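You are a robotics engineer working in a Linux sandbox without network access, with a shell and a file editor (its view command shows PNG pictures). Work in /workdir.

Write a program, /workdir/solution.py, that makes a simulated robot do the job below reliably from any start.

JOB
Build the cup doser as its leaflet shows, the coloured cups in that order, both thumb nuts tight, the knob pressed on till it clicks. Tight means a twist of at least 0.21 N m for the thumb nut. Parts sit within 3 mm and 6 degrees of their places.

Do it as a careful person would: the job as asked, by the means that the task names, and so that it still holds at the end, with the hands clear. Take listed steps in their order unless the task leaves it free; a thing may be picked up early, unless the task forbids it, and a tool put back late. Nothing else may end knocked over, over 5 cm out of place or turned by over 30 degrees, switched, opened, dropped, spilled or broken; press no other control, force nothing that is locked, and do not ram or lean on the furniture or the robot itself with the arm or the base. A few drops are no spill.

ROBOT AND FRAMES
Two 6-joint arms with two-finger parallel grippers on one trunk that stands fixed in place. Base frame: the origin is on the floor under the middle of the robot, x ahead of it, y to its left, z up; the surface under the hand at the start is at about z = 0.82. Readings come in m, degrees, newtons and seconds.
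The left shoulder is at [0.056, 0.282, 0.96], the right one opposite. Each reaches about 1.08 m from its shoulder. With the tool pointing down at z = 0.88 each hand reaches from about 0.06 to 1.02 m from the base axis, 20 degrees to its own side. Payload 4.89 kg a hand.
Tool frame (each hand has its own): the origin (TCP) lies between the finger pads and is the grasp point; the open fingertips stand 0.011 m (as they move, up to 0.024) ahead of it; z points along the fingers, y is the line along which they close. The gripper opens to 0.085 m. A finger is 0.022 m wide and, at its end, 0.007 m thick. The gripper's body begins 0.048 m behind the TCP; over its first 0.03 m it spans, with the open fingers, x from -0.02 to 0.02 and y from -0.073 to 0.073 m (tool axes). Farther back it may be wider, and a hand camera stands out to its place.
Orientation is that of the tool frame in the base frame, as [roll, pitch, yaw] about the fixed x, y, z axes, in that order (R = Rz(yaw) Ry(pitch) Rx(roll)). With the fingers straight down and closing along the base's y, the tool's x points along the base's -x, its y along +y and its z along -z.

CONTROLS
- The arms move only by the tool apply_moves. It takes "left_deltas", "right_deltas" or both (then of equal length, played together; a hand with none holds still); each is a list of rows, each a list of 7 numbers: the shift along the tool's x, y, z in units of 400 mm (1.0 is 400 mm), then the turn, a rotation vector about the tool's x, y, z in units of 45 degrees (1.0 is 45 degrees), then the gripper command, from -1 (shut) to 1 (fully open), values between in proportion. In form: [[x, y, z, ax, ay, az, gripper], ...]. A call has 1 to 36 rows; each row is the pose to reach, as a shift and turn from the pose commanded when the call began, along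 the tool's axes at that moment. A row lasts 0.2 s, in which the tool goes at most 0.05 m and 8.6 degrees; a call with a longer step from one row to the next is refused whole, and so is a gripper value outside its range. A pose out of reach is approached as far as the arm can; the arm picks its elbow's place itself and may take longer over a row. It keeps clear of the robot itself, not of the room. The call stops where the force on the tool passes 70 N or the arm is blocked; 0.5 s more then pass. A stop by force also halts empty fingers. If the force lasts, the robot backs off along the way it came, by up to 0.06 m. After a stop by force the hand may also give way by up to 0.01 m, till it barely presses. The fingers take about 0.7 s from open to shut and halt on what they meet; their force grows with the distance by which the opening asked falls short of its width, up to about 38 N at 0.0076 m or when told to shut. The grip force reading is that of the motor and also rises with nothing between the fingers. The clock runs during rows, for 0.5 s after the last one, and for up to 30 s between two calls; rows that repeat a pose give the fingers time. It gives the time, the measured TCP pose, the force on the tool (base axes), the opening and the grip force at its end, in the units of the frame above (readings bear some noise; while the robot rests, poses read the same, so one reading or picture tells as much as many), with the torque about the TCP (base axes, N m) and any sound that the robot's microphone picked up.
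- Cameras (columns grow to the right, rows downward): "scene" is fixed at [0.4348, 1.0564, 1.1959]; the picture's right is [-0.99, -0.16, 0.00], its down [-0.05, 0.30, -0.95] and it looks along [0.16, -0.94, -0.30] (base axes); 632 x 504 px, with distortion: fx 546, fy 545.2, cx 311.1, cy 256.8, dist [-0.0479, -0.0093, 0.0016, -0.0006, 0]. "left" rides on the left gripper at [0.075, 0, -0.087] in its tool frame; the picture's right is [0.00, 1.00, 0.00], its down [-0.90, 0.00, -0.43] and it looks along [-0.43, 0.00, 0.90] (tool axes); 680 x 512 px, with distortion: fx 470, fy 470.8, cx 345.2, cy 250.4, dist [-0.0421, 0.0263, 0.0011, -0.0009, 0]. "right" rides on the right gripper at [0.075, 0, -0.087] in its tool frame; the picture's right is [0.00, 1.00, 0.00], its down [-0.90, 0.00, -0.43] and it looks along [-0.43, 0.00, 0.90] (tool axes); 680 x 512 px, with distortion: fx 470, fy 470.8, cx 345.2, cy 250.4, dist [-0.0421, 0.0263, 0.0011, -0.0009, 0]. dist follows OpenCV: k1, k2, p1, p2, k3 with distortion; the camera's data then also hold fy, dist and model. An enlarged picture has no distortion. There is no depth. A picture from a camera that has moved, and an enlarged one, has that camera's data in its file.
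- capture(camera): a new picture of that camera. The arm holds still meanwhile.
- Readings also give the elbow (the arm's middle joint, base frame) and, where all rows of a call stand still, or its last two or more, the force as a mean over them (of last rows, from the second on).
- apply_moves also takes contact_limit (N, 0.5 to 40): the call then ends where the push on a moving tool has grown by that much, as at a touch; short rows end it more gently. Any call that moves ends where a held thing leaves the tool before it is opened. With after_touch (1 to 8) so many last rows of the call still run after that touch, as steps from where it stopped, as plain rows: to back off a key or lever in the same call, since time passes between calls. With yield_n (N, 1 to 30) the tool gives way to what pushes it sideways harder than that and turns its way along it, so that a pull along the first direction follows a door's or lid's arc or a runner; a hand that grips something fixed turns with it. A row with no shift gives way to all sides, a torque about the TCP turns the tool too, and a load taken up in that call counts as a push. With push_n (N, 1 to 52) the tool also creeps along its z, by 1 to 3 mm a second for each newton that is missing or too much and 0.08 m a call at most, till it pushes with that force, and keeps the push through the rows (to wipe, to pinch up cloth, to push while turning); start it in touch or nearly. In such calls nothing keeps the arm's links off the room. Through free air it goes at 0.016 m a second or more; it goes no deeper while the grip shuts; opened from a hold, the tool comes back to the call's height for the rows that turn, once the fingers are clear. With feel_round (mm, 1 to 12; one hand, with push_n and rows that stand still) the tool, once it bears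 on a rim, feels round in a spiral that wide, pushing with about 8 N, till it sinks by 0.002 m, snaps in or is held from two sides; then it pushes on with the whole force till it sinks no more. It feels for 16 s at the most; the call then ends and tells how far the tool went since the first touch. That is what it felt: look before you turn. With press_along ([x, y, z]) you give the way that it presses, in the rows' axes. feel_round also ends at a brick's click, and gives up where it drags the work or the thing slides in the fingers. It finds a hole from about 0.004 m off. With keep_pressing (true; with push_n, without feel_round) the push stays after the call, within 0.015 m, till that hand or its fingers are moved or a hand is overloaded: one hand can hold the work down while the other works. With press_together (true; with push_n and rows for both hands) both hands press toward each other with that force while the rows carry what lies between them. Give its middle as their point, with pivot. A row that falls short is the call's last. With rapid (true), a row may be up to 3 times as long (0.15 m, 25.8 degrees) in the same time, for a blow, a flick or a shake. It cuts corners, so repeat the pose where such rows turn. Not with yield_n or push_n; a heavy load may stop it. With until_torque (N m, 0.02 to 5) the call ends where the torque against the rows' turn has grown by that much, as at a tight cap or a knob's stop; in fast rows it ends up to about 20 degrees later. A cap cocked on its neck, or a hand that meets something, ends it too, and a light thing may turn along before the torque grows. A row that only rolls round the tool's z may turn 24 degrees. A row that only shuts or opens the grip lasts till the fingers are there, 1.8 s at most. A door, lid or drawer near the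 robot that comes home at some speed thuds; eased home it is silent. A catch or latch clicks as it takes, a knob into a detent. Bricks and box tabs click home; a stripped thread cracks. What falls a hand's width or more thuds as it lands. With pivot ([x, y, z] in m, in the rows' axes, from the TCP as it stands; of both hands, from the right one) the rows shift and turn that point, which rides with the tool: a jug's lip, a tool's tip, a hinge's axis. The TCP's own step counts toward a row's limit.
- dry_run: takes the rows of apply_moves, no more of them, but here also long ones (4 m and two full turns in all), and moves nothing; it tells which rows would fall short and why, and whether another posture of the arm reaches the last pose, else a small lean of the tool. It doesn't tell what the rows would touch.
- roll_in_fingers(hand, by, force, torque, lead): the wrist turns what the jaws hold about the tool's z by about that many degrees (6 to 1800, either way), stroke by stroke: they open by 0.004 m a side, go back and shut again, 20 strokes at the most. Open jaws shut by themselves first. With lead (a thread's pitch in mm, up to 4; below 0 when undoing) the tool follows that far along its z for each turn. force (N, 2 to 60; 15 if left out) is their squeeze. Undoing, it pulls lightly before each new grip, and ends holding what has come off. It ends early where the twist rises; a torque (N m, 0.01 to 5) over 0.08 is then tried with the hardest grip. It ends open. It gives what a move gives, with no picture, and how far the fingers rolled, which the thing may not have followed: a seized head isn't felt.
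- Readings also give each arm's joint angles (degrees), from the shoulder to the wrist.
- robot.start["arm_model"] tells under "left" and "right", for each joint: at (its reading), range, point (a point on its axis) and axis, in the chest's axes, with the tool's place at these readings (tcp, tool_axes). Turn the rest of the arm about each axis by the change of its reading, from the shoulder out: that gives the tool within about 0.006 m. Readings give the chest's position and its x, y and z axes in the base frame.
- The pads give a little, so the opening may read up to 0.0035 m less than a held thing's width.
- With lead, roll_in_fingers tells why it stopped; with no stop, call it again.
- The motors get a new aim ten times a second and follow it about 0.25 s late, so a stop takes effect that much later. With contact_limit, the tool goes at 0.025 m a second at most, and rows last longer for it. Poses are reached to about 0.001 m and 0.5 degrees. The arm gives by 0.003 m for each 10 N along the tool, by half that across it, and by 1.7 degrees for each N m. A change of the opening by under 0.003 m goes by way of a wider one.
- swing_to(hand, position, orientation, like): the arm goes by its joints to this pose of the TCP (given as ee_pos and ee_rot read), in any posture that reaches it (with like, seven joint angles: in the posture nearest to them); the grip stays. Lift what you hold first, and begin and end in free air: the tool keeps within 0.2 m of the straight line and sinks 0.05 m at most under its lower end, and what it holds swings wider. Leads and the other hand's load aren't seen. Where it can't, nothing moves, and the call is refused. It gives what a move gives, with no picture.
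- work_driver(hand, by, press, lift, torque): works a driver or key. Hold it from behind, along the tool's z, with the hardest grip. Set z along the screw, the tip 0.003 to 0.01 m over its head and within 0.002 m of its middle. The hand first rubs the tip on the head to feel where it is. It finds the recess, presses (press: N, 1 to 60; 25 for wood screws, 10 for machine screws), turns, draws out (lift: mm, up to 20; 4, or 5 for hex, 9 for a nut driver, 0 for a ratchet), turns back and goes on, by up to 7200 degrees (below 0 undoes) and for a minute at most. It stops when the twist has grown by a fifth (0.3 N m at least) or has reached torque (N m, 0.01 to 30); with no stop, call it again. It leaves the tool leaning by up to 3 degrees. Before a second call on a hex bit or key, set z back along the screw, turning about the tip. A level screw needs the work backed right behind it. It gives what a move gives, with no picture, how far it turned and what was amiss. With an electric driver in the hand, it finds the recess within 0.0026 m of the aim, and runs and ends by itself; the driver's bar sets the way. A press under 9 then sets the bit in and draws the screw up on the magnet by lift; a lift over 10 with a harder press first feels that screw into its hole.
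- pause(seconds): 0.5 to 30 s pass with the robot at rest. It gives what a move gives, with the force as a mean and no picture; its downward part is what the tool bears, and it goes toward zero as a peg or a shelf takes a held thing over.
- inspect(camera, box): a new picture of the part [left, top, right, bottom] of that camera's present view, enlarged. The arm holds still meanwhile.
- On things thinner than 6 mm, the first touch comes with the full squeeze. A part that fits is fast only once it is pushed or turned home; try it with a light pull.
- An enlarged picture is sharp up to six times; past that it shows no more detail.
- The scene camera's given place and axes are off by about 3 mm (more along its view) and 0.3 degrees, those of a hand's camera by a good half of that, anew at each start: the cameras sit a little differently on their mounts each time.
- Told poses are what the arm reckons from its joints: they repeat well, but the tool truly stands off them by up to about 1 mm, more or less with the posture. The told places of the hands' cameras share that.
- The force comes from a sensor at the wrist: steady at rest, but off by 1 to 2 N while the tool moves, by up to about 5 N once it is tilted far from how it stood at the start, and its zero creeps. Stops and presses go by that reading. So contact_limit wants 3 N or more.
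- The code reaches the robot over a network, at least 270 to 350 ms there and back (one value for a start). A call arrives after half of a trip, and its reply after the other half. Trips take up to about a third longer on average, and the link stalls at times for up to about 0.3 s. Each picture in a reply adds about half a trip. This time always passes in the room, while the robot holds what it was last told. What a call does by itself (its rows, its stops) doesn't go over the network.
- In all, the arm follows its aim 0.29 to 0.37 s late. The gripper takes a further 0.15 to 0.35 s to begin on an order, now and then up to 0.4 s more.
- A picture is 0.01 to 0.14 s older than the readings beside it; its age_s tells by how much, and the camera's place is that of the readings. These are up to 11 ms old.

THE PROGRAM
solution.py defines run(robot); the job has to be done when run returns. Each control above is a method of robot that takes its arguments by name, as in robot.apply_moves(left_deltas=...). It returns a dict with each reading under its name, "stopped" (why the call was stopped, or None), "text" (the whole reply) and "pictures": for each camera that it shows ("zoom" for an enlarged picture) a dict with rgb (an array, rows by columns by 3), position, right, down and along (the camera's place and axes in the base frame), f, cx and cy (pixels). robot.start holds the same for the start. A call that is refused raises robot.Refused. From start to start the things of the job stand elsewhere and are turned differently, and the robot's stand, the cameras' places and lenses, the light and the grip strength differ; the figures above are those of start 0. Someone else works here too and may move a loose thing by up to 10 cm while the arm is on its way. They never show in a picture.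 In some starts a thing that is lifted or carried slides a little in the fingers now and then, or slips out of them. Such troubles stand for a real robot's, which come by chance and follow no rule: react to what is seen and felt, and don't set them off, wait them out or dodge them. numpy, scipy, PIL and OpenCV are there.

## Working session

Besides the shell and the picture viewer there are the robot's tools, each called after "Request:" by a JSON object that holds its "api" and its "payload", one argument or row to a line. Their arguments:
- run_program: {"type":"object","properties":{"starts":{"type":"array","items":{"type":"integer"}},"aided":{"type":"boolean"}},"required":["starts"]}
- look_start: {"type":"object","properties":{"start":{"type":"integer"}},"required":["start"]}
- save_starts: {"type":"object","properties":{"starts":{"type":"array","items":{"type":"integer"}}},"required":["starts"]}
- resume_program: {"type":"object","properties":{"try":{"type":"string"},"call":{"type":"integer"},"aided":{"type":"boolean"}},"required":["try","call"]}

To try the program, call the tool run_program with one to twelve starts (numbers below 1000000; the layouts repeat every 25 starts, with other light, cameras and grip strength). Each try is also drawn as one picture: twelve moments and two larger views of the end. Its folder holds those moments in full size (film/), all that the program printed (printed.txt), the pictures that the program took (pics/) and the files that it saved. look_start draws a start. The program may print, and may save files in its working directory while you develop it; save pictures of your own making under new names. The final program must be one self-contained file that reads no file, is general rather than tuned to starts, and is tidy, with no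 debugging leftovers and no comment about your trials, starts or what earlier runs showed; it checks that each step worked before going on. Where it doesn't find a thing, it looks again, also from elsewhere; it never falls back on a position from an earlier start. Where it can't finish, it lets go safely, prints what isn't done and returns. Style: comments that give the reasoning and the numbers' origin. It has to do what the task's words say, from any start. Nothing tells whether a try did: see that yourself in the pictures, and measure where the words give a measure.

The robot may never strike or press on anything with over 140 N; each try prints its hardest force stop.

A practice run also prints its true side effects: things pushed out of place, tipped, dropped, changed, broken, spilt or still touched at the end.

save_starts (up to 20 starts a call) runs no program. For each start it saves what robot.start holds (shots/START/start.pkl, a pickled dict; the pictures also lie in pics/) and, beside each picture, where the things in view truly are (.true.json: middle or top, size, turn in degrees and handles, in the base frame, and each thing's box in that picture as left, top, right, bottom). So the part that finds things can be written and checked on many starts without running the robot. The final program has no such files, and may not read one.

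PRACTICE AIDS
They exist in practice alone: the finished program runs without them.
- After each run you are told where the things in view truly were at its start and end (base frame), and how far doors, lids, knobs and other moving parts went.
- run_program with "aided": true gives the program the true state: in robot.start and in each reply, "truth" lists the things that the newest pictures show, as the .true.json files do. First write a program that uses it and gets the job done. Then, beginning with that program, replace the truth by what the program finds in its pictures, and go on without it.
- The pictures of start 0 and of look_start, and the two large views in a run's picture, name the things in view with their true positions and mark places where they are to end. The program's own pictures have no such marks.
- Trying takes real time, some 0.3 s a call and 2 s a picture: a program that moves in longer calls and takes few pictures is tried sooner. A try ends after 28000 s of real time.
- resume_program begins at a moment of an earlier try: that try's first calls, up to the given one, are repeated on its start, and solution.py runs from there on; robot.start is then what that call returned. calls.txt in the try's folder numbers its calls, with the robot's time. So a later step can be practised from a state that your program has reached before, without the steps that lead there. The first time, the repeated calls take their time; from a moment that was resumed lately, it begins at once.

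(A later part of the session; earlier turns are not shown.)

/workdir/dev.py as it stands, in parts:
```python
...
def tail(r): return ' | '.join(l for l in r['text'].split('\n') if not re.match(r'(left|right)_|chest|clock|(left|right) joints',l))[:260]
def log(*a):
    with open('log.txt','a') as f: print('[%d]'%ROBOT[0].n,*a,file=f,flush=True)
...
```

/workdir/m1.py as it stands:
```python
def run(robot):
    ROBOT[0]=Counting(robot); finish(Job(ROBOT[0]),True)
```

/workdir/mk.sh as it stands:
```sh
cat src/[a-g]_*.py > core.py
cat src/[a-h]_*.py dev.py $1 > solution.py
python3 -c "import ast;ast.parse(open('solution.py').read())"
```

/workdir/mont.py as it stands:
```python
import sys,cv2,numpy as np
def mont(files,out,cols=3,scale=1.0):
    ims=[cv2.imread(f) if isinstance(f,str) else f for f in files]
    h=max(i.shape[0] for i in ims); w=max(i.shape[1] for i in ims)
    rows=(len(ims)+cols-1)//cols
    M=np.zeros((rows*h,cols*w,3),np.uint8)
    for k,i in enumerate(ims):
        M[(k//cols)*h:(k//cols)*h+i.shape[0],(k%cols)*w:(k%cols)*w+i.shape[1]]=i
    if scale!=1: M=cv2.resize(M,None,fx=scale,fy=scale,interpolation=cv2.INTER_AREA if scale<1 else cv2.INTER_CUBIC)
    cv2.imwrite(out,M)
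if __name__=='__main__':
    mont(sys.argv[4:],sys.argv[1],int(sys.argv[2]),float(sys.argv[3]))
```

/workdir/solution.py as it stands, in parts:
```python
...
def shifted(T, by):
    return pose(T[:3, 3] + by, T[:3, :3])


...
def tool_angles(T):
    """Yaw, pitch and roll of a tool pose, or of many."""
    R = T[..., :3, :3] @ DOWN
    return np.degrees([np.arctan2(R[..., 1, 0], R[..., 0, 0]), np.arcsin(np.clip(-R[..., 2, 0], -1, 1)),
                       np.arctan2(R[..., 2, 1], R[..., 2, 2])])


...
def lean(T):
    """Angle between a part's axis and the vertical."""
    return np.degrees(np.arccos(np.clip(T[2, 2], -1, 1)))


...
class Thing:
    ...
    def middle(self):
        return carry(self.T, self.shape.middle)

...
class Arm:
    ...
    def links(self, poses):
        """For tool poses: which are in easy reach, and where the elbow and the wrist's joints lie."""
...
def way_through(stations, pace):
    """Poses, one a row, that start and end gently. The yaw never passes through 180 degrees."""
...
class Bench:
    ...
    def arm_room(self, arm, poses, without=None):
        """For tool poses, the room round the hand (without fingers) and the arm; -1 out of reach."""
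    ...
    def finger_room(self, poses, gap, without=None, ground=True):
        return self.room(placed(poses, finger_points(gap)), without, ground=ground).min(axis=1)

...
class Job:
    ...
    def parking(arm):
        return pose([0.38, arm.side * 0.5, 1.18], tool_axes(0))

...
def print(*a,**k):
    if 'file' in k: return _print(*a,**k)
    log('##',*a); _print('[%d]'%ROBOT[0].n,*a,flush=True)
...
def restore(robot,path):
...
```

Request:
{"api": "run_program", "payload": {
  "starts": [26,54,43,58,40,48,34,28]
}}

```text
start 26: the program ran to its end; ended at 1309 s after 464 calls; force stops 0; side effects: none; picture: runs/017_start26/film.png
truly, at the start (base frame, m): brass collar middle [0.909, 0.322, 0.829], turned 131.0 degrees; cup wheel middle [0.796, 0.415, 0.845], turned -90.0 degrees; green dose cup middle [0.646, -0.173, 0.85], turned 79.0 degrees; yellow dose cup middle [0.788, -0.115, 0.85], turned -54.0 degrees; red dose cup middle [0.88, -0.254, 0.84], turned -121.0 degrees; green dose cup middle [0.763, -0.265, 0.834], turned 2.0 degrees; yellow dose cup middle [0.824, -0.22, 0.85], turned 12.0 degrees; red dose cup middle [0.899, -0.151, 0.84], turned -43.0 degrees; blue bridge middle [0.846, 0.19, 0.846], turned -90.0 degrees; feed throat middle [0.922, -0.033, 0.852], turned -127.0 degrees; black spacer middle [0.688, 0.355, 0.855], turned -140.0 degrees; black spacer middle [0.666, 0.504, 0.855], turned -92.0 degrees; thumb nut middle [0.763, 0.03, 0.838], turned 129.0 degrees; thumb nut middle [0.908, 0.059, 0.828], turned 128.0 degrees; spindle knob middle [0.73, 0.678, 0.833], turned -40.0 degrees; doser base middle [0.72, 0.19, 0.875], turned -90.0 degrees
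truly, at the end (base frame, m): cup wheel middle [0.72, 0.19, 0.879], turned -91.0 degrees; green dose cup middle [0.72, 0.239, 0.866], turned 39.0 degrees; yellow dose cup middle [0.679, 0.215, 0.866], turned -57.0 degrees; red dose cup middle [0.679, 0.167, 0.866], turned -78.0 degrees; green dose cup middle [0.719, 0.142, 0.866], turned 147.0 degrees; yellow dose cup middle [0.761, 0.165, 0.866], turned 11.0 degrees; red dose cup middle [0.762, 0.214, 0.866], turned -48.0 degrees; blue bridge middle [0.72, 0.19, 0.901], turned -90.0 degrees; feed throat middle [0.721, 0.142, 0.921], turned -94.0 degrees; black spacer middle [0.721, 0.295, 0.871], turned -125.0 degrees; black spacer middle [0.72, 0.085, 0.871], turned -87.0 degrees; thumb nut middle [0.72, 0.295, 0.913], turned 169.0 degrees; thumb nut middle [0.72, 0.085, 0.913], turned 109.0 degrees; spindle knob middle [0.72, 0.19, 0.917], turned -58.0 degrees
truly, parts that move: reset button slides from 0 (shut) to 4 (open) mm: -0 at the start, -0 to -0 on the way, -0 at the end; gauge plunger slides from 0 (shut) to 45 (open) mm: -0 at the start, -0 to -0 on the way, -0 at the end
[151] Trying again: the fingers did not close on the red cup as they should
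[463] Done.

start 54: the program ran to its end; ended at 889 s after 382 calls; force stops 0; side effects: none; picture: runs/017_start54/film.png
truly, at the start (base frame, m): cup wheel middle [0.746, 0.215, 0.845], turned -90.0 degrees; green dose cup middle [0.671, -0.461, 0.84], turned 155.0 degrees; yellow dose cup middle [0.6, -0.426, 0.85], turned -32.0 degrees; red dose cup middle [0.825, -0.166, 0.85], turned -43.0 degrees; green dose cup middle [0.853, -0.252, 0.84], turned -123.0 degrees; yellow dose cup middle [0.728, -0.502, 0.84], turned -30.0 degrees; red dose cup middle [0.795, -0.248, 0.85], turned -19.0 degrees; blue bridge middle [0.796, -0.01, 0.846], turned -90.0 degrees; feed throat middle [0.763, -0.337, 0.862], turned 139.0 degrees; black spacer middle [0.646, 0.431, 0.846], turned -51.0 degrees; black spacer middle [0.604, 0.301, 0.855], turned 79.0 degrees; thumb nut middle [0.842, -0.424, 0.828], turned -179.0 degrees; thumb nut middle [0.855, -0.351, 0.828], turned -104.0 degrees; spindle knob middle [0.613, 0.38, 0.841], turned -169.0 degrees; doser base middle [0.67, -0.01, 0.875], turned -90.0 degrees; doser kit board middle [0.708, -0.01, 0.835], turned -90.0 degrees
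truly, at the end (base frame, m): cup wheel middle [0.67, -0.01, 0.879], turned -97.0 degrees; green dose cup middle [0.665, -0.057, 0.866], turned 115.0 degrees; yellow dose cup middle [0.632, 0.019, 0.866], turned -40.0 degrees; red dose cup middle [0.714, 0.008, 0.866], turned -11.0 degrees; green dose cup middle [0.676, 0.037, 0.866], turned -172.0 degrees; yellow dose cup middle [0.709, -0.038, 0.866], turned 125.0 degrees; red dose cup middle [0.626, -0.029, 0.866], turned -30.0 degrees; blue bridge middle [0.796, -0.01, 0.846], turned -90.0 degrees; feed throat middle [0.763, -0.337, 0.862], turned 139.0 degrees; black spacer middle [0.646, 0.431, 0.846], turned -51.0 degrees; black spacer middle [0.604, 0.301, 0.855], turned 78.0 degrees; thumb nut middle [0.842, -0.424, 0.828], turned -179.0 degrees; thumb nut middle [0.855, -0.351, 0.828], turned -104.0 degrees; spindle knob middle [0.613, 0.38, 0.841], turned -169.0 degrees
truly, parts that move: reset button slides from 0 (shut) to 4 (open) mm: -0 at the start, -0 to -0 on the way, -0 at the end; gauge plunger slides from 0 (shut) to 45 (open) mm: -0 at the start, -0 to -0 on the way, -0 at the end
[381] Stopped: the yellow cup is not to be found ['yellow cup', 'spacer', 'spacer', 'bridge', 'thumb nut', 'thumb nut', 'knob', 'feed throat']

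start 43: the program ran to its end; ended at 357 s after 150 calls; force stops 0; side effects: none; picture: runs/017_start43/film.png
truly, at the start (base frame, m): brass collar middle [0.709, 0.487, 0.839], turned 172.0 degrees; cup wheel middle [0.796, 0.315, 0.845], turned -90.0 degrees; green dose cup middle [0.921, -0.176, 0.84], turned 100.0 degrees; yellow dose cup middle [0.81, -0.432, 0.84], turned 173.0 degrees; red dose cup middle [0.717, -0.218, 0.85], turned -150.0 degrees; green dose cup middle [0.645, -0.112, 0.85], turned -91.0 degrees; yellow dose cup middle [0.947, -0.29, 0.84], turned -11.0 degrees; red dose cup middle [0.712, -0.381, 0.84], turned -155.0 degrees; blue bridge middle [0.846, 0.09, 0.846], turned -90.0 degrees; feed throat middle [0.788, -0.249, 0.862], turned 169.0 degrees; black spacer middle [0.704, 0.427, 0.855], turned 99.0 degrees; black spacer middle [0.902, 0.171, 0.846], turned 19.0 degrees; thumb nut middle [0.855, -0.148, 0.838], turned -32.0 degrees; thumb nut middle [0.742, -0.316, 0.838], turned 6.0 degrees; spindle knob middle [0.913, 0.392, 0.831], turned 43.0 degrees; doser base middle [0.72, 0.09, 0.875], turned -90.0 degrees
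truly, at the end (base frame, m): cup wheel middle [0.72, 0.089, 0.879], turned -90.0 degrees; green dose cup middle [0.77, -0.161, 0.85], turned 103.0 degrees; yellow dose cup middle [0.81, -0.432, 0.84], turned 173.0 degrees; red dose cup middle [0.762, 0.113, 0.866], turned -150.0 degrees; green dose cup middle [0.719, 0.137, 0.866], turned -135.0 degrees; yellow dose cup middle [0.947, -0.29, 0.84], turned -11.0 degrees; red dose cup middle [0.712, -0.381, 0.84], turned -155.0 degrees; blue bridge middle [0.846, 0.09, 0.846], turned -90.0 degrees; feed throat middle [0.788, -0.249, 0.862], turned 169.0 degrees; black spacer middle [0.704, 0.427, 0.855], turned 99.0 degrees; black spacer middle [0.902, 0.171, 0.846], turned 19.0 degrees; thumb nut middle [0.855, -0.148, 0.838], turned -32.0 degrees; thumb nut middle [0.742, -0.316, 0.838], turned 6.0 degrees; spindle knob middle [0.913, 0.392, 0.831], turned 43.0 degrees
truly, parts that move: reset button slides from 0 (shut) to 4 (open) mm: -0 at the start, -0 to -0 on the way, -0 at the end; gauge plunger slides from 0 (shut) to 45 (open) mm: -0 at the start, -0 to -0 on the way, -0 at the end; outfeed guard slides from 0 (shut) to 380 (open) mm: 0 at the start, 0 to 0 on the way, 0 at the end
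[148] Stopped: there is no room to grip the yellow cup ['yellow cup', 'red cup', 'green cup', 'yellow cup', 'spacer', 'spacer', 'bridge', 'thumb nut', 'thumb nut', 'knob', 'feed throat']

start 58: the program ran to its end; ended at 1308 s after 450 calls; force stops 0; side effects: none; picture: runs/017_start58/film.png
truly, at the start (base frame, m): brass collar middle [0.684, 0.482, 0.834], turned 12.0 degrees; cup wheel middle [0.746, 0.265, 0.845], turned -90.0 degrees; green dose cup middle [0.853, -0.113, 0.84], turned 176.0 degrees; yellow dose cup middle [0.713, -0.216, 0.85], turned -13.0 degrees; red dose cup middle [0.598, -0.409, 0.84], turned 117.0 degrees; green dose cup middle [0.772, -0.258, 0.85], turned 113.0 degrees; yellow dose cup middle [0.742, -0.426, 0.84], turned -161.0 degrees; red dose cup middle [0.854, -0.046, 0.84], turned 30.0 degrees; blue bridge middle [0.796, 0.04, 0.846], turned -90.0 degrees; feed throat middle [0.635, -0.173, 0.862], turned 146.0 degrees; black spacer middle [0.809, 0.437, 0.855], turned -34.0 degrees; black spacer middle [0.815, 0.504, 0.83], turned 174.0 degrees; thumb nut middle [0.598, -0.292, 0.838], turned -38.0 degrees; thumb nut middle [0.869, -0.168, 0.828], turned -11.0 degrees; spindle knob middle [0.856, 0.34, 0.831], turned -46.0 degrees; doser base middle [0.67, 0.04, 0.875], turned -90.0 degrees
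truly, at the end (base frame, m): cup wheel middle [0.67, 0.04, 0.879], turned -90.0 degrees; green dose cup middle [0.67, 0.088, 0.866], turned 133.0 degrees; yellow dose cup middle [0.629, 0.064, 0.866], turned -17.0 degrees; red dose cup middle [0.629, 0.016, 0.866], turned 119.0 degrees; green dose cup middle [0.67, -0.009, 0.866], turned 70.0 degrees; yellow dose cup middle [0.712, 0.016, 0.866], turned -161.0 degrees; red dose cup middle [0.712, 0.064, 0.866], turned 29.0 degrees; blue bridge middle [0.67, 0.04, 0.901], turned -90.0 degrees; feed throat middle [0.669, -0.008, 0.921], turned 141.0 degrees; black spacer middle [0.67, 0.144, 0.871], turned -36.0 degrees; black spacer middle [0.67, -0.065, 0.871], turned 75.0 degrees; thumb nut middle [0.67, -0.065, 0.913], turned -60.0 degrees; thumb nut middle [0.67, 0.145, 0.913], turned -28.0 degrees; spindle knob middle [0.67, 0.04, 0.917], turned -45.0 degrees
truly, parts that move: reset button slides from 0 (shut) to 4 (open) mm: -0 at the start, -0 to -0 on the way, -0 at the end; outfeed guard slides from 0 (shut) to 380 (open) mm: 0 at the start, 0 to 0 on the way, 0 at the end
[449] Done.

start 40: the program ran to its end; ended at 1562 s after 541 calls; force stops 0; side effects: none; picture: runs/017_start40/film.png
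truly, at the start (base frame, m): brass collar middle [0.632, 0.426, 0.839], turned -61.0 degrees; cup wheel middle [0.746, 0.315, 0.845], turned -90.0 degrees; green dose cup middle [0.615, -0.321, 0.85], turned -33.0 degrees; yellow dose cup middle [0.877, -0.086, 0.84], turned 7.0 degrees; red dose cup middle [0.838, -0.203, 0.84], turned -54.0 degrees; green dose cup middle [0.598, -0.144, 0.85], turned 3.0 degrees; yellow dose cup middle [0.733, -0.375, 0.84], turned -56.0 degrees; red dose cup middle [0.781, -0.223, 0.85], turned 155.0 degrees; blue bridge middle [0.796, 0.09, 0.846], turned -90.0 degrees; feed throat middle [0.712, -0.152, 0.862], turned 133.0 degrees; black spacer middle [0.863, 0.498, 0.846], turned 121.0 degrees; black spacer middle [0.71, 0.545, 0.846], turned -134.0 degrees; thumb nut middle [0.841, -0.063, 0.834], turned -87.0 degrees; thumb nut middle [0.614, -0.265, 0.838], turned -95.0 degrees; spindle knob middle [0.87, 0.416, 0.831], turned -45.0 degrees; doser base middle [0.67, 0.09, 0.875], turned -90.0 degrees
truly, at the end (base frame, m): cup wheel middle [0.67, 0.09, 0.879], turned -90.0 degrees; green dose cup middle [0.671, 0.042, 0.866], turned -73.0 degrees; yellow dose cup middle [0.629, 0.114, 0.866], turned 13.0 degrees; red dose cup middle [0.711, 0.113, 0.866], turned -50.0 degrees; green dose cup middle [0.671, 0.138, 0.866], turned -37.0 degrees; yellow dose cup middle [0.712, 0.066, 0.866], turned -54.0 degrees; red dose cup middle [0.629, 0.066, 0.866], turned 156.0 degrees; blue bridge middle [0.67, 0.089, 0.901], turned -90.0 degrees; feed throat middle [0.67, 0.041, 0.921], turned 148.0 degrees; black spacer middle [0.67, -0.015, 0.871], turned 116.0 degrees; black spacer middle [0.671, 0.195, 0.871], turned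 -132.0 degrees; thumb nut middle [0.67, 0.195, 0.913], turned -11.0 degrees; thumb nut middle [0.67, -0.015, 0.913], turned -118.0 degrees; spindle knob middle [0.67, 0.09, 0.917], turned 150.0 degrees
truly, parts that move: reset button slides from 0 (shut) to 4 (open) mm: -0 at the start, -0 to -0 on the way, -0 at the end; outfeed guard slides from 0 (shut) to 380 (open) mm: 0 at the start, 0 to 0 on the way, 0 at the end; emergency stop button slides from 0 (shut) to 8 (open) mm: 0 at the start, 0 to 0 on the way, 0 at the end
[135] Trying again: the fingers did not close on the yellow cup as they should
[540] Done.

start 48: the program ran to its end; ended at 1545 s after 527 calls; force stops 0; side effects: none; picture: runs/017_start48/film.png
truly, at the start (base frame, m): brass collar middle [0.774, 0.21, 0.829], turned -71.0 degrees; cup wheel middle [0.668, 0.395, 0.845], turned 87.0 degrees; green dose cup middle [0.602, -0.153, 0.85], turned 52.0 degrees; yellow dose cup middle [0.754, -0.001, 0.834], turned -59.0 degrees; red dose cup middle [0.567, -0.331, 0.84], turned 77.0 degrees; green dose cup middle [0.702, -0.135, 0.85], turned -169.0 degrees; yellow dose cup middle [0.715, -0.078, 0.85], turned -118.0 degrees; red dose cup middle [0.696, -0.227, 0.85], turned -59.0 degrees; blue bridge middle [0.696, 0.14, 0.846], turned -90.0 degrees; feed throat middle [0.578, -0.22, 0.862], turned 106.0 degrees; black spacer middle [0.636, 0.532, 0.855], turned 37.0 degrees; black spacer middle [0.55, 0.43, 0.855], turned 13.0 degrees; thumb nut middle [0.615, -0.301, 0.83], turned -174.0 degrees; thumb nut middle [0.512, -0.299, 0.833], turned -172.0 degrees; spindle knob middle [0.764, 0.523, 0.831], turned -12.0 degrees; doser base middle [0.57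, 0.14, 0.875], turned -90.0 degrees
truly, at the end (base frame, m): cup wheel middle [0.57, 0.141, 0.879], turned 90.0 degrees; green dose cup middle [0.57, 0.189, 0.866], turned 68.0 degrees; yellow dose cup middle [0.528, 0.164, 0.866], turned -155.0 degrees; red dose cup middle [0.528, 0.117, 0.866], turned 71.0 degrees; green dose cup middle [0.569, 0.093, 0.866], turned 106.0 degrees; yellow dose cup middle [0.612, 0.117, 0.866], turned -118.0 degrees; red dose cup middle [0.612, 0.165, 0.866], turned -63.0 degrees; blue bridge middle [0.57, 0.14, 0.901], turned -90.0 degrees; feed throat middle [0.571, 0.092, 0.921], turned 127.0 degrees; black spacer middle [0.57, 0.035, 0.871], turned 36.0 degrees; black spacer middle [0.571, 0.245, 0.871], turned 25.0 degrees; thumb nut middle [0.57, 0.035, 0.913], turned 87.0 degrees; thumb nut middle [0.57, 0.245, 0.913], turned -91.0 degrees; spindle knob middle [0.57, 0.14, 0.917], turned -81.0 degrees; check scale tare button middle [0.499, -0.685, 0.839], slid to -0.0 (shut 0.0, open 0.002); check scale middle [0.585, -0.63, 0.829], turned -90.0 degrees
truly, parts that move: reset button slides from 0 (shut) to 4 (open) mm: -0 at the start, -0 to -0 on the way, -0 at the end; check scale tare button slides from 0 (shut) to 2 (open) mm: -0 at the start, -0 to -0 on the way, -0 at the end
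[255] Trying again: the spacer slipped out of the fingers
[526] Done.

start 34: the program ran to its end; ended at 1296 s after 441 calls; force stops 0; side effects: none; picture: runs/017_start34/film.png
truly, at the start (base frame, m): brass collar middle [0.705, 0.539, 0.839], turned 34.0 degrees; cup wheel middle [0.796, 0.365, 0.845], turned -90.0 degrees; green dose cup middle [0.923, -0.163, 0.84], turned -119.0 degrees; yellow dose cup middle [0.735, -0.065, 0.85], turned -127.0 degrees; red dose cup middle [0.914, 0.194, 0.84], turned 112.0 degrees; green dose cup middle [0.709, -0.203, 0.85], turned -48.0 degrees; yellow dose cup middle [0.795, -0.334, 0.84], turned -15.0 degrees; red dose cup middle [0.72, -0.325, 0.84], turned 41.0 degrees; blue bridge middle [0.846, 0.14, 0.846], turned -90.0 degrees; feed throat middle [0.755, -0.259, 0.851], turned -73.0 degrees; black spacer middle [0.678, 0.411, 0.855], turned 42.0 degrees; black spacer middle [0.825, 0.549, 0.855], turned 28.0 degrees; thumb nut middle [0.885, -0.244, 0.832], turned 65.0 degrees; thumb nut middle [0.893, -0.056, 0.828], turned -61.0 degrees; spindle knob middle [0.921, 0.446, 0.831], turned -9.0 degrees; doser base middle [0.72, 0.14, 0.875], turned -90.0 degrees
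truly, at the end (base frame, m): cup wheel middle [0.72, 0.141, 0.879], turned -90.0 degrees; green dose cup middle [0.72, 0.093, 0.866], turned -162.0 degrees; yellow dose cup middle [0.678, 0.165, 0.866], turned -129.0 degrees; red dose cup middle [0.761, 0.165, 0.866], turned 109.0 degrees; green dose cup middle [0.719, 0.189, 0.866], turned -27.0 degrees; yellow dose cup middle [0.761, 0.117, 0.866], turned -5.0 degrees; red dose cup middle [0.678, 0.116, 0.866], turned 4.0 degrees; blue bridge middle [0.719, 0.141, 0.901], turned -90.0 degrees; feed throat middle [0.718, 0.094, 0.921], turned -11.0 degrees; black spacer middle [0.721, 0.245, 0.871], turned 40.0 degrees; black spacer middle [0.72, 0.035, 0.871], turned 23.0 degrees; thumb nut middle [0.72, 0.035, 0.913], turned -139.0 degrees; thumb nut middle [0.72, 0.245, 0.913], turned -90.0 degrees; spindle knob middle [0.72, 0.14, 0.917], turned -12.0 degrees
truly, parts that move: reset button slides from 0 (shut) to 4 (open) mm: -0 at the start, -0 to -0 on the way, -0 at the end; outfeed guard slides from 0 (shut) to 380 (open) mm: 0 at the start, 0 to 0 on the way, 0 at the end
[440] Done.

start 28: the program ran to its end; ended at 919 s after 341 calls; force stops 0; side effects: none; picture: runs/017_start28/film.png
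truly, at the start (base frame, m): brass collar middle [0.839, 0.515, 0.834], turned 91.0 degrees; cup wheel middle [0.746, 0.315, 0.845], turned -90.0 degrees; green dose cup middle [0.866, -0.198, 0.84], turned 140.0 degrees; yellow dose cup middle [0.616, -0.296, 0.85], turned -79.0 degrees; red dose cup middle [0.763, -0.205, 0.85], turned -102.0 degrees; green dose cup middle [0.676, -0.222, 0.85], turned 81.0 degrees; yellow dose cup middle [0.852, -0.033, 0.84], turned 118.0 degrees; red dose cup middle [0.686, -0.337, 0.85], turned 65.0 degrees; blue bridge middle [0.796, 0.09, 0.846], turned -90.0 degrees; feed throat middle [0.853, -0.252, 0.84], turned -23.0 degrees; black spacer middle [0.695, 0.481, 0.855], turned -56.0 degrees; black spacer middle [0.85, 0.46, 0.846], turned 138.0 degrees; thumb nut middle [0.711, -0.077, 0.838], turned 106.0 degrees; thumb nut middle [0.875, -0.11, 0.828], turned -177.0 degrees; spindle knob middle [0.745, 0.557, 0.831], turned -90.0 degrees; doser base middle [0.67, 0.09, 0.875], turned -90.0 degrees
truly, at the end (base frame, m): cup wheel middle [0.67, 0.09, 0.879], turned -90.0 degrees; yellow dose cup middle [0.711, 0.066, 0.866], turned -83.0 degrees; red dose cup middle [0.711, 0.114, 0.866], turned -109.0 degrees; green dose cup middle [0.669, 0.138, 0.866], turned 44.0 degrees; yellow dose cup middle [0.628, 0.114, 0.866], turned 123.0 degrees; red dose cup middle [0.628, 0.066, 0.866], turned 74.0 degrees; blue bridge middle [0.67, 0.09, 0.901], turned -90.0 degrees; feed throat middle [0.853, -0.252, 0.84], turned -23.0 degrees; black spacer middle [0.67, 0.195, 0.871], turned -53.0 degrees; thumb nut middle [0.67, 0.195, 0.913], turned 93.0 degrees; thumb nut middle [0.875, -0.11, 0.828], turned -177.0 degrees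; spindle knob middle [0.745, 0.557, 0.831], turned -90.0 degrees; doser kit board middle [0.708, 0.09, 0.835], turned -90.0 degrees; doser base middle [0.67, 0.09, 0.875], turned -90.0 degrees; doser leaflet middle [0.999, 0.144, 0.955], turned -90.0 degrees; gauge plunger middle [0.9, -0.45, 1.096], slid to -0.0 (shut 0.0, open 0.045)
truly, parts that move: reset button slides from 0 (shut) to 4 (open) mm: -0 at the start, -0 to -0 on the way, -0 at the end; gauge plunger slides from 0 (shut) to 45 (open) mm: -0 at the start, -0 to -0 on the way, -0 at the end; cycle button slides from 0 (shut) to 4 (open) mm: -0 at the start, -0 to -0 on the way, -0 at the end; emergency stop button slides from 0 (shut) to 8 (open) mm: 0 at the start, 0 to 0 on the way, 0 at the end
[92] Trying again: the red cup has moved
[340] Trying again: no free way for the left hand
[341] Trying again: no free way for the left hand
[341] Trying again: no free way for the left hand
[341] Trying again: no free way for the left hand
[341] Trying again: no free way for the left hand
[341] Trying again: no free way for the left hand
[341] Trying again: no free way for the left hand
[341] Trying again: no free way for the left hand
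[341] Trying again: no free way for the left hand
[341] Trying again: no free way for the left hand
[341] Trying again: no free way for the left hand
[341] Trying again: no free way for the left hand
[341] Stopped: the thumb nut could not be put in ['thumb nut', 'knob', 'feed throat']
[341] Traceback (most recent call last):
  File "solution.py", line 1914, in finish
    try: job.withdraw()
         ~~~~~~~~~~~~^^
  File "solution.py", line 1857, in withdraw
    self.drive(arm, self.parking(arm))
    ~~~~~~~~~~^^^^^^^^^^^^^^^^^^^^^^^^
  File "solution.py", line 1340, in drive
    raise Mishap('no free way for the %s hand' % arm.name)
<run_path>.Mishap: no free way for the left hand
```

```bash
cd /workdir; awk 'NR%12==1' /tmp/mon.txt; for s in 26 54 43 58 40 48 34 28; do echo $s $(stat -c %y runs/017_start$s/solution.py | cut -c12-19) $(stat -c %y runs/017_start$s/log.txt | cut -c12-19) $(tail -1 runs/017_start$s/log.txt); done; grep -v stock runs/017_start54/log.txt | awk '/===== yellow/{n++} n>=2' | cut -c1-170
```

```text
19:40:22 345 1  0.58 0.20 0.11 1/119 3609
19:46:22 2008 33  4.64 4.00 1.81 2/159 3793
19:52:23 1734 29  0.48 1.52 1.36 5/152 3910
19:58:23 1755 29  0.26 0.71 1.04 2/152 4018
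20:04:23 1472 25  0.02 0.26 0.72 2/148 4136
20:10:23 1195 21  0.03 0.13 0.52 1/143 4254
20:16:23 755 9  0.18 0.15 0.39 1/127 4389
26 19:41:06 20:13:34 [464] end t=1309 cpu=105 rss=373
54 19:41:46 20:02:26 [382] end t=889 cpu=128 rss=404
43 19:41:47 19:51:13 [150] end t=357 cpu=78 rss=400
58 19:41:07 20:14:39 [450] end t=1308 cpu=120 rss=402
40 19:41:48 20:19:01 [541] end t=1562 cpu=123 rss=398
48 19:41:06 20:18:45 [527] end t=1545 cpu=121 rss=397
34 19:41:47 20:15:00 [441] end t=1296 cpu=97 rss=392
28 19:41:06 20:04:29 [341] end t=919 cpu=95 rss=403
[186] ===== yellow cup t=441 cpu=85
[190] close yellow cup score 0.86 lean 180 [ 0.7272 -0.5018  0.8427]
[190] shift yellow cup right tilt -110 cost 7.7 [-151.   70.   -0.] [150. -27.   0.] to [ 0.705 -0.222  0.845] lean 83
[193] hover share 0.82 [-1.5 -1.2 -0.1]
[196] grip gap 24.8 of 25.0 miss [0.3 0.4 0.1] [ 0.4 -2.9 -0.6] 25.8
[201] in hand share 0.79 [-0.1 -0.2 -0.3] [ 0.  -0.1  0.6]
[203] down touch [ 0.3 -0.   0.6] [0.6 1.4 0.7]
[209] close yellow cup score 0.91 lean 82 [ 0.687  -0.2135  0.8469]
[209] plan right tilt -20 cost 9.3 [151.  62.  -0.] [ -0. -20.   0.]
[212] hover share 0.80 [-1.5  0.6 -0.2]
[215] grip gap 30.8 of 31.0 miss [-0.1  0.1 -0.1] [-0.3 -4.   0.6] 25.6
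[219] in hand share 0.71 [-4.9  0.1  4.2] [-0.1 -1.7  1.4]
[219] wheel [ 0.41 -0.16 18.3 ] askew -0.04 share 0.80
[221] in hand share 0.61 [ 0.2 -0.5  0.4] [-0.  -0.   0.8]
[221] wheel [ 0.22 -0.05 18.48] askew -0.16 share 0.78
[225] lowered touch [ 0.9  0.7 22.1] [ 0.4 -0.4  0.4] 
[226] STOP stopped in row 3 (right hand): it sank and bears again, or is held from two sides; the commanded pose is now the measured one
[226] felt the right tool went since the first touch: [-0.002, -0.0004, -0.0243] | stopped in row 3 (right hand): it sank and bears again, or is held from two sides; the 
[227] lowered None [-1.7  0.3 -2.6] [-0.4 -0.4 -0.3] 
[228] check yellow cup share 0.80 [-1.1  0.1 -2. ] lean 0.1
[231] check yellow cup share 0.19 [-0.2  0.1 -0.4] lean 0.2
[235] close yellow cup score 0.35 lean 178 [ 0.7091 -0.0384  0.8951]
[245] close yellow cup score 0.34 lean 177 [ 0.7093 -0.0386  0.8956]
[381] ## Stopped: the yellow cup is not to be found ['yellow cup', 'spacer', 'spacer', 'bridge', 'thumb nut', 'thumb nut', 'knob', 'feed throat']
[381] ===== stopped t=879 cpu=128
[382] end t=889 cpu=128 rss=404
```

```bash
cd /workdir && grep -v stock runs/017_start43/log.txt | awk '/===== green/{n++} n>=1' | cut -c1-170; grep -v stock runs/017_start28/log.txt | awk '/===== thumb/{n++} n>=1' | cut -c1-170 | head -22
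```

```text
[104] ===== green cup t=246 cpu=66
[108] close green cup score 0.81 lean 0 [ 0.6443 -0.1124  0.852 ]
[108] plan right tilt 0 cost 4.2 [5. 0. 0.] [-40.  -0.   0.]
[110] hover share 0.75 [ 0.1 -0.3 -0.1]
[113] grip gap 30.8 of 31.0 miss [ 0.   0.2 -0.1] [-0.2 -0.3  0.8] 34.6
[116] in hand share 0.76 [-0.1  0.  -0.1] [ 0.   1.1 -0. ]
[116] wheel [ 0.58 -0.84 18.59] askew -0.08 share 0.84
[120] lowered None [-1.3 -0.1  1. ] [-0.4 -0.9  5.3] 
[121] check green cup share 0.88 [-0.1 -0.5 -1. ] lean 0.5
[124] check green cup share 0.90 [-0.7 -0.3 -0.1] lean 0.5
[124] ===== yellow cup t=290 cpu=70
[128] close yellow cup score 0.91 lean 180 [ 0.9455 -0.291   0.8409]
[132] close green cup score 0.87 lean 0 [ 0.92   -0.1768  0.8414]
[132] shift green cup right tilt 0 cost 3.7 [-2. -0.  0.] [ 0. -0.  0.] to [ 0.769 -0.161  0.831] lean 0
[134] hover share 0.80 [ 0.  -0.4 -0.1]
[137] grip gap 30.0 of 31.0 miss [-0.3  0.2  0. ] [-0.2 -0.6  0.5] 34.6
[140] in hand share 0.71 [-0.1 -0.8 -0.1] [ 0.3  1.2 -0.3]
[142] down touch [-0.2 -0.5  1.1] [-0.1 -0.3  1.1]
[148] close yellow cup score 0.94 lean 180 [ 0.9454 -0.2908  0.8409]
[148] ## Stopped: there is no room to grip the yellow cup ['yellow cup', 'red cup', 'green cup', 'yellow cup', 'spacer', 'spacer', 'bridge', 'thumb nut', 'thumb nut', 'kn
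[148] ===== stopped t=346 cpu=78
[150] end t=357 cpu=78 rss=400
[286] ===== thumb nut t=659 cpu=91
[290] close thumb nut score 0.81 lean 1 [ 0.7103 -0.0776  0.8405]
[290] plan left tilt 0 cost 4.3 [-10.  -1.   0.] [ 0. -0.  0.]
[292] hover share 0.81 [ 0.1 -0.4 -0.1]
[295] grip gap 29.6 of 29.4 miss [0.5 0.2 0.2] [ 0.  -0.2  0.6] 25.3
[298] in hand share 0.80 [-0.  -0.5 -0. ] [-0.  -0.9 -0. ]
[298] base [ 0.18  0.04 -0.4 ] 0.56 158
[302] lowered touch [0.7 0.1 8. ] [-0.9 -0.1  1.5] 
[303] check thumb nut share 0.80 [ 0.9 -0.1  7.5] lean 0.5
[306] check thumb nut share 0.79 [ 0.6 -0.1  8.1] lean 0.5
[312] roll 1060.0 None [-0.2 -0.1  0.4] -151.8
[317] roll 1060.0 None [0.2 0.2 0.5] -150.9
[322] roll 28.0 the twist at the wrist rose to the torque asked for [0.  0.  0.1] 28.6
[324] check thumb nut share 0.84 [ 0.8  0.  -0.2] lean 0.6
[334] twists [0.   0.   0.08 0.14 0.2  0.22 0.38 0.34] 25.6 
[336] ===== thumb nut t=908 cpu=93
[340] close thumb nut score 0.80 lean 1 [ 0.8742 -0.1109  0.8304]
[340] plan right tilt 0 cost 4.9 [-3. -1. -0.] [ 0. -0.  0.]
[340] ## Trying again: no free way for the left hand
[341] ## Trying again: no free way for the left hand
[341] ## Trying again: no free way for the left hand
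[341] ## Trying again: no free way for the left hand
```

```bash
cd /workdir && python3 mont.py v/m.png 3 0.75 runs/017_start54/o212.jpg runs/017_start54/o219.jpg runs/017_start54/o221.jpg runs/017_start54/o228.jpg runs/017_start54/o231.jpg runs/017_start54/o235a.jpg; cat > t1.py <<'E'
from solution import *
job=restore(None,'runs/017_start28/c341.pkl'); b=job.bench; L=job.arms[0]
print(L.T[:3,3],tool_angles(L.T),L.gap,L.opening,L.load)
print(b.arm_room(L,L.T[None]),b.finger_room(L.T[None],L.gap),L.links(L.T[None])[0])
for p in b.parts: print(p.shape.name,p.middle.round(3),'%.0f'%lean(p.T),p in b.built)
path=np.array(way_through([L.T,shifted(L.T,[0,0,0.1]),job.parking(L)],0.015))
print(b.arm_room(L,path).round(3)); print(b.finger_room(path,L.gap).round(3))
E
ls runs/017_start28/c3*; python3 t1.py
```

```text
runs/017_start28/c336.pkl
runs/017_start28/c341.pklTraceback (most recent call last):
  File "/workdir/t1.py", line 3, in <module>
    print(L.T[:3,3],tool_angles(L.T),L.gap,L.opening,L.load)
    ~~~~~^^^^^^^^^^^^^^^^^^^^^^^^^^^^^^^^^^^^^^^^^^^^^^^^^^^
  File "/workdir/solution.py", line 1880, in print
    log('##',*a); _print('[%d]'%ROBOT[0].n,*a,flush=True)
    ~~~^^^^^^^^^
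  File "/workdir/solution.py", line 1876, in log
    with open('log.txt','a') as f: print('[%d]'%ROBOT[0].n,*a,file=f,flush=True)
                                                ^^^^^^^^^^
AttributeError: 'NoneType' object has no attribute 'n'
```

View /workdir/v/m.png

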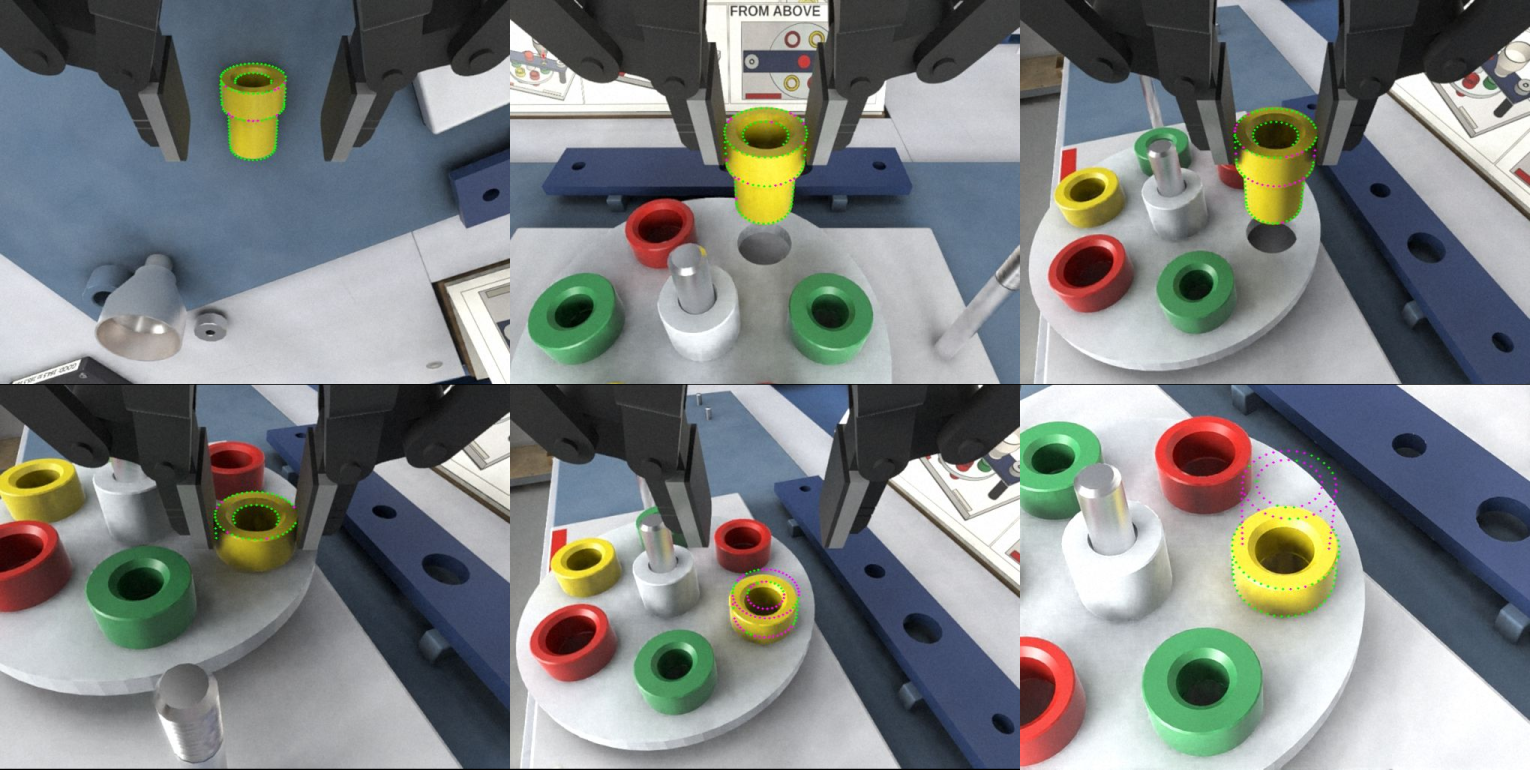

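```bash
cd /workdir && sed -i 's/^def log(\*a):/def log(*a):\n    if ROBOT[0] is None: return/; s/    if .file. in k: return _print(\*a,\*\*k)/    if "file" in k or ROBOT[0] is None: return _print(*a,**k)/' dev.py && sh mk.sh m1.py && python3 t1.py; cat > st.py <<'E'
import re,sys,glob,numpy as np
for f in sorted(sum([glob.glob('runs/%s*/log.txt'%a) for a in sys.argv[1:]],[])):
    what=''; plan=''; out=[]
    for l in open(f):
        if '=====' in l: what=' '.join(l.split()[2:-2])
        if ' plan ' in l or ' shift ' in l: plan=re.sub(r'\s+',' ',l.strip())[:75]
        v=[float(x) for x in re.findall(r'-?\d+\.\d*',l)]
        bad=False
        if 'in hand' in l: bad=np.abs(v[1:4]).max()>1.5 or np.abs(v[4:7]).max()>2.5 or v[0]<0.6
        if 'hover' in l: bad=v[0]<0.55 or np.abs(v[1:4]).max()>1.6
        if ' check ' in l: bad=v[0]<0.6
        if ' close ' in l: bad=v[0]<0.6
        if 'felt' in l or 'HEARD' in l or '##' in l or 'pressed' in l or 'twists' in l: bad=True
        if ' review ' in l: bad=v[0]<0.4 and int(re.search(r'\d\.\d\d (\d+)',l).group(1))>25
        if bad: out.append('  %s: %s'%(what,re.sub(r'\s+',' ',l.strip())[:130])+(' <'+plan if 'in hand' in l else ''))
    print(f); print('\n'.join(out[:25]))
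E
python3 st.py 017
```

```text
[ 0.8092 -0.133   0.9802] [ 20.1 -18.1  -0. ] 0.085 0.085 None
[-1.] [0.04] [False]
collar [0.669 0.089 0.857] 0 True
wheel [0.669 0.089 0.883] 0 True
red cup [0.711 0.113 0.868] 1 True
yellow cup [0.71  0.065 0.869] 0 True
green cup [0.669 0.137 0.869] 0 True
red cup [0.627 0.065 0.869] 0 True
yellow cup [0.627 0.113 0.869] 0 True
green cup [0.669 0.041 0.869] 0 True
spacer [ 0.669 -0.016  0.874] 0 True
spacer [0.669 0.194 0.874] 0 True
bridge [0.669 0.089 0.903] 0 True
thumb nut [0.669 0.194 0.915] 0 True
thumb nut [ 0.874 -0.111  0.83 ] 1 False
knob [0.744 0.557 0.832] 4 False
feed throat [ 0.848 -0.253  0.85 ] 74 False
[-1.   -1.   -1.   -1.   -1.   -1.   -1.   -1.   -1.   -1.    0.04  0.04  0.04  0.04  0.04  0.04  0.04  0.04  0.04  0.04  0.04  0.04  0.04  0.04  0.04  0.04  0.04  0.04  0.04  0.04  0.04  0.04  0.04
  0.04  0.04  0.04  0.04  0.04  0.04  0.04  0.04  0.04  0.04  0.04  0.04  0.04  0.04  0.04  0.04  0.04  0.04  0.04  0.04  0.04  0.04  0.04  0.04  0.04  0.04  0.04]
[0.04 0.04 0.04 0.04 0.04 0.04 0.04 0.04 0.04 0.04 0.04 0.04 0.04 0.04 0.04 0.04 0.04 0.04 0.04 0.04 0.04 0.04 0.04 0.04 0.04 0.04 0.04 0.04 0.04 0.04 0.04 0.04 0.04 0.04 0.04 0.04 0.04 0.04 0.04
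 0.04 0.04 0.04 0.04 0.04 0.04 0.04 0.04 0.04 0.04 0.04 0.04 0.04 0.04 0.04 0.04 0.04 0.04 0.04 0.04 0.04]Traceback (most recent call last):
  File "/workdir/st.py", line 12, in <module>
    if ' close ' in l: bad=v[0]<0.6
                           ~^^^
IndexError: list index out of range
```

```bash
cd /workdir && ls && wc -l src/* && cat mk.sh m1.py dev.py
```

```text
core.py
dev.py
ds.py
lib0.py
log.txt
m1.py
m2.py
m3.py
m4.py
m5.py
m6.py
mk.sh
mont.py
p1.py
p2.py
p3.py
pics
runs
shots
solution.py
src
src_v1
st.py
start0
t1.py
t_close.py
t_mem.py
t_plan.py
t_plan2.py
t_survey.py
t_sus.py
t_th.py
t_th2.py
t_v.py
tab.py
v
vis0.py
  105 src/a_head.py
  215 src/b_shapes.py
  260 src/c_vision.py
  158 src/d_arm.py
   93 src/e_bench.py
  198 src/f_find.py
  235 src/g_plan.py
  594 src/h_job.py
 1858 total
cat src/[a-g]_*.py > core.py
cat src/[a-h]_*.py dev.py $1 > solution.py
python3 -c "import ast;ast.parse(open('solution.py').read())"
def run(robot):
    ROBOT[0]=Counting(robot); finish(Job(ROBOT[0]),True)

# ---- development harness
import pickle, os, time, traceback, re
np.set_printoptions(suppress=True, linewidth=200)
class Counting:
    def __init__(s, robot, n=0): s._r=robot; s.n=n; s.start=robot.start; s.Refused=robot.Refused; s.clock=0
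    def __getattr__(s, name):
        f=getattr(s._r,name)
        def g(*a,**k):
            s.n+=1; r=f(*a,**k); s.clock=r.get('clock',s.clock)
            if r.get('heard') and r['heard']!='snap': log('HEARD',r['heard'])
            if r.get('stopped') and 'as much as was asked' not in r['stopped'] and name=='apply_moves': log('STOP',r['stopped'][:140])
            return r
        return g
ROBOT=[None]
def tail(r): return ' | '.join(l for l in r['text'].split('\n') if not re.match(r'(left|right)_|chest|clock|(left|right) joints',l))[:260]
def log(*a):
    if ROBOT[0] is None: return
    with open('log.txt','a') as f: print('[%d]'%ROBOT[0].n,*a,file=f,flush=True)
_print=print
def print(*a,**k):
    if "file" in k or ROBOT[0] is None: return _print(*a,**k)
    log('##',*a); _print('[%d]'%ROBOT[0].n,*a,flush=True)
def show(pictures,things,others=()):
    for i,p in enumerate(pictures):
        im=p.rgb[...,::-1].copy()
        for t in things:
            if t is None: continue
            P,tg=outline(p,t,others)
            if len(P)<4: continue
            _,miss,clear=find_edges(p,P,tg,0.7*MM)
            for uv,c in zip(p.project(P),clear): cv2.circle(im,tuple(np.round(uv*16).astype(int)),16,(0,255,0) if c>.5 else (255,0,255),-1,cv2.LINE_AA,4)
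        cv2.imwrite('o%03d%s.jpg'%(ROBOT[0].n,'ab'[i] if len(pictures)==2 else ''),im[::-1,::-1],[cv2.IMWRITE_JPEG_QUALITY,80])
def checkpoint(job,tag):
    log('=====',tag,'t=%.0f cpu=%.0f'%(ROBOT[0].clock,time.process_time()))
    th=lambda t:(t.T,t.last_seen)
    b=job.bench; steps=[s for p in PANELS for s in p]
    st=dict(n=ROBOT[0].n,tag=tag,base=b.base.T,parts=[th(p) for p in b.parts],built=[b.parts.index(p) for p in b.built],todo=[steps.index(s) for s in job.todo],
        arms=[{k:(b.parts.index(v) if k=='load' and v else v) for k,v in vars(a).items() if k not in('robot','reply','lens')}|dict(lens={k:(v[:,:,:0] if k=='rgb' else v) for k,v in a.lens.items()}) for a in job.arms])
    pickle.dump(st,open('c%03d.pkl'%st['n'],'wb'))
def restore(robot,path):
    st=pickle.load(open(path,'rb')); r=ROBOT[0]=Counting(robot,st['n']) if robot else None; job=Job.__new__(Job); job.bench=b=Bench(Thing(BASE,st['base']))
    for p,(T,l) in zip(b.parts,st['parts']): p.T,p.last_seen=T,l
    steps=[s for p in PANELS for s in p]
    b.built=[b.parts[i] for i in st['built']]; job.arms=[]; job.todo=[steps[i] for i in st.get('todo',range(15))]
    for d in st['arms']:
        a=Arm.__new__(Arm); a.heard=''; vars(a).update(d); a.robot=r; a.reply=robot and robot.start
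        if a.load is not None: a.load=b.parts[a.load]
        job.arms.append(a)
    return job
def finish(job,fresh):
    try:
        if fresh: job.prepare(); log('missing',[p.shape.name for p in job.bench.parts if p.T is None])
        job.build(); print('Done.')
    except Trouble as t: print('Stopped:',t,[s.kind.name for s in job.todo]); checkpoint(job,'stopped')
    except Exception: print(traceback.format_exc()[-900:])
    try: job.withdraw()
    except Exception: print(traceback.format_exc()[-900:])
    import resource; log('end t=%.0f cpu=%.0f rss=%d'%(ROBOT[0].clock,time.process_time(),resource.getrusage(0).ru_maxrss/1e3))
```

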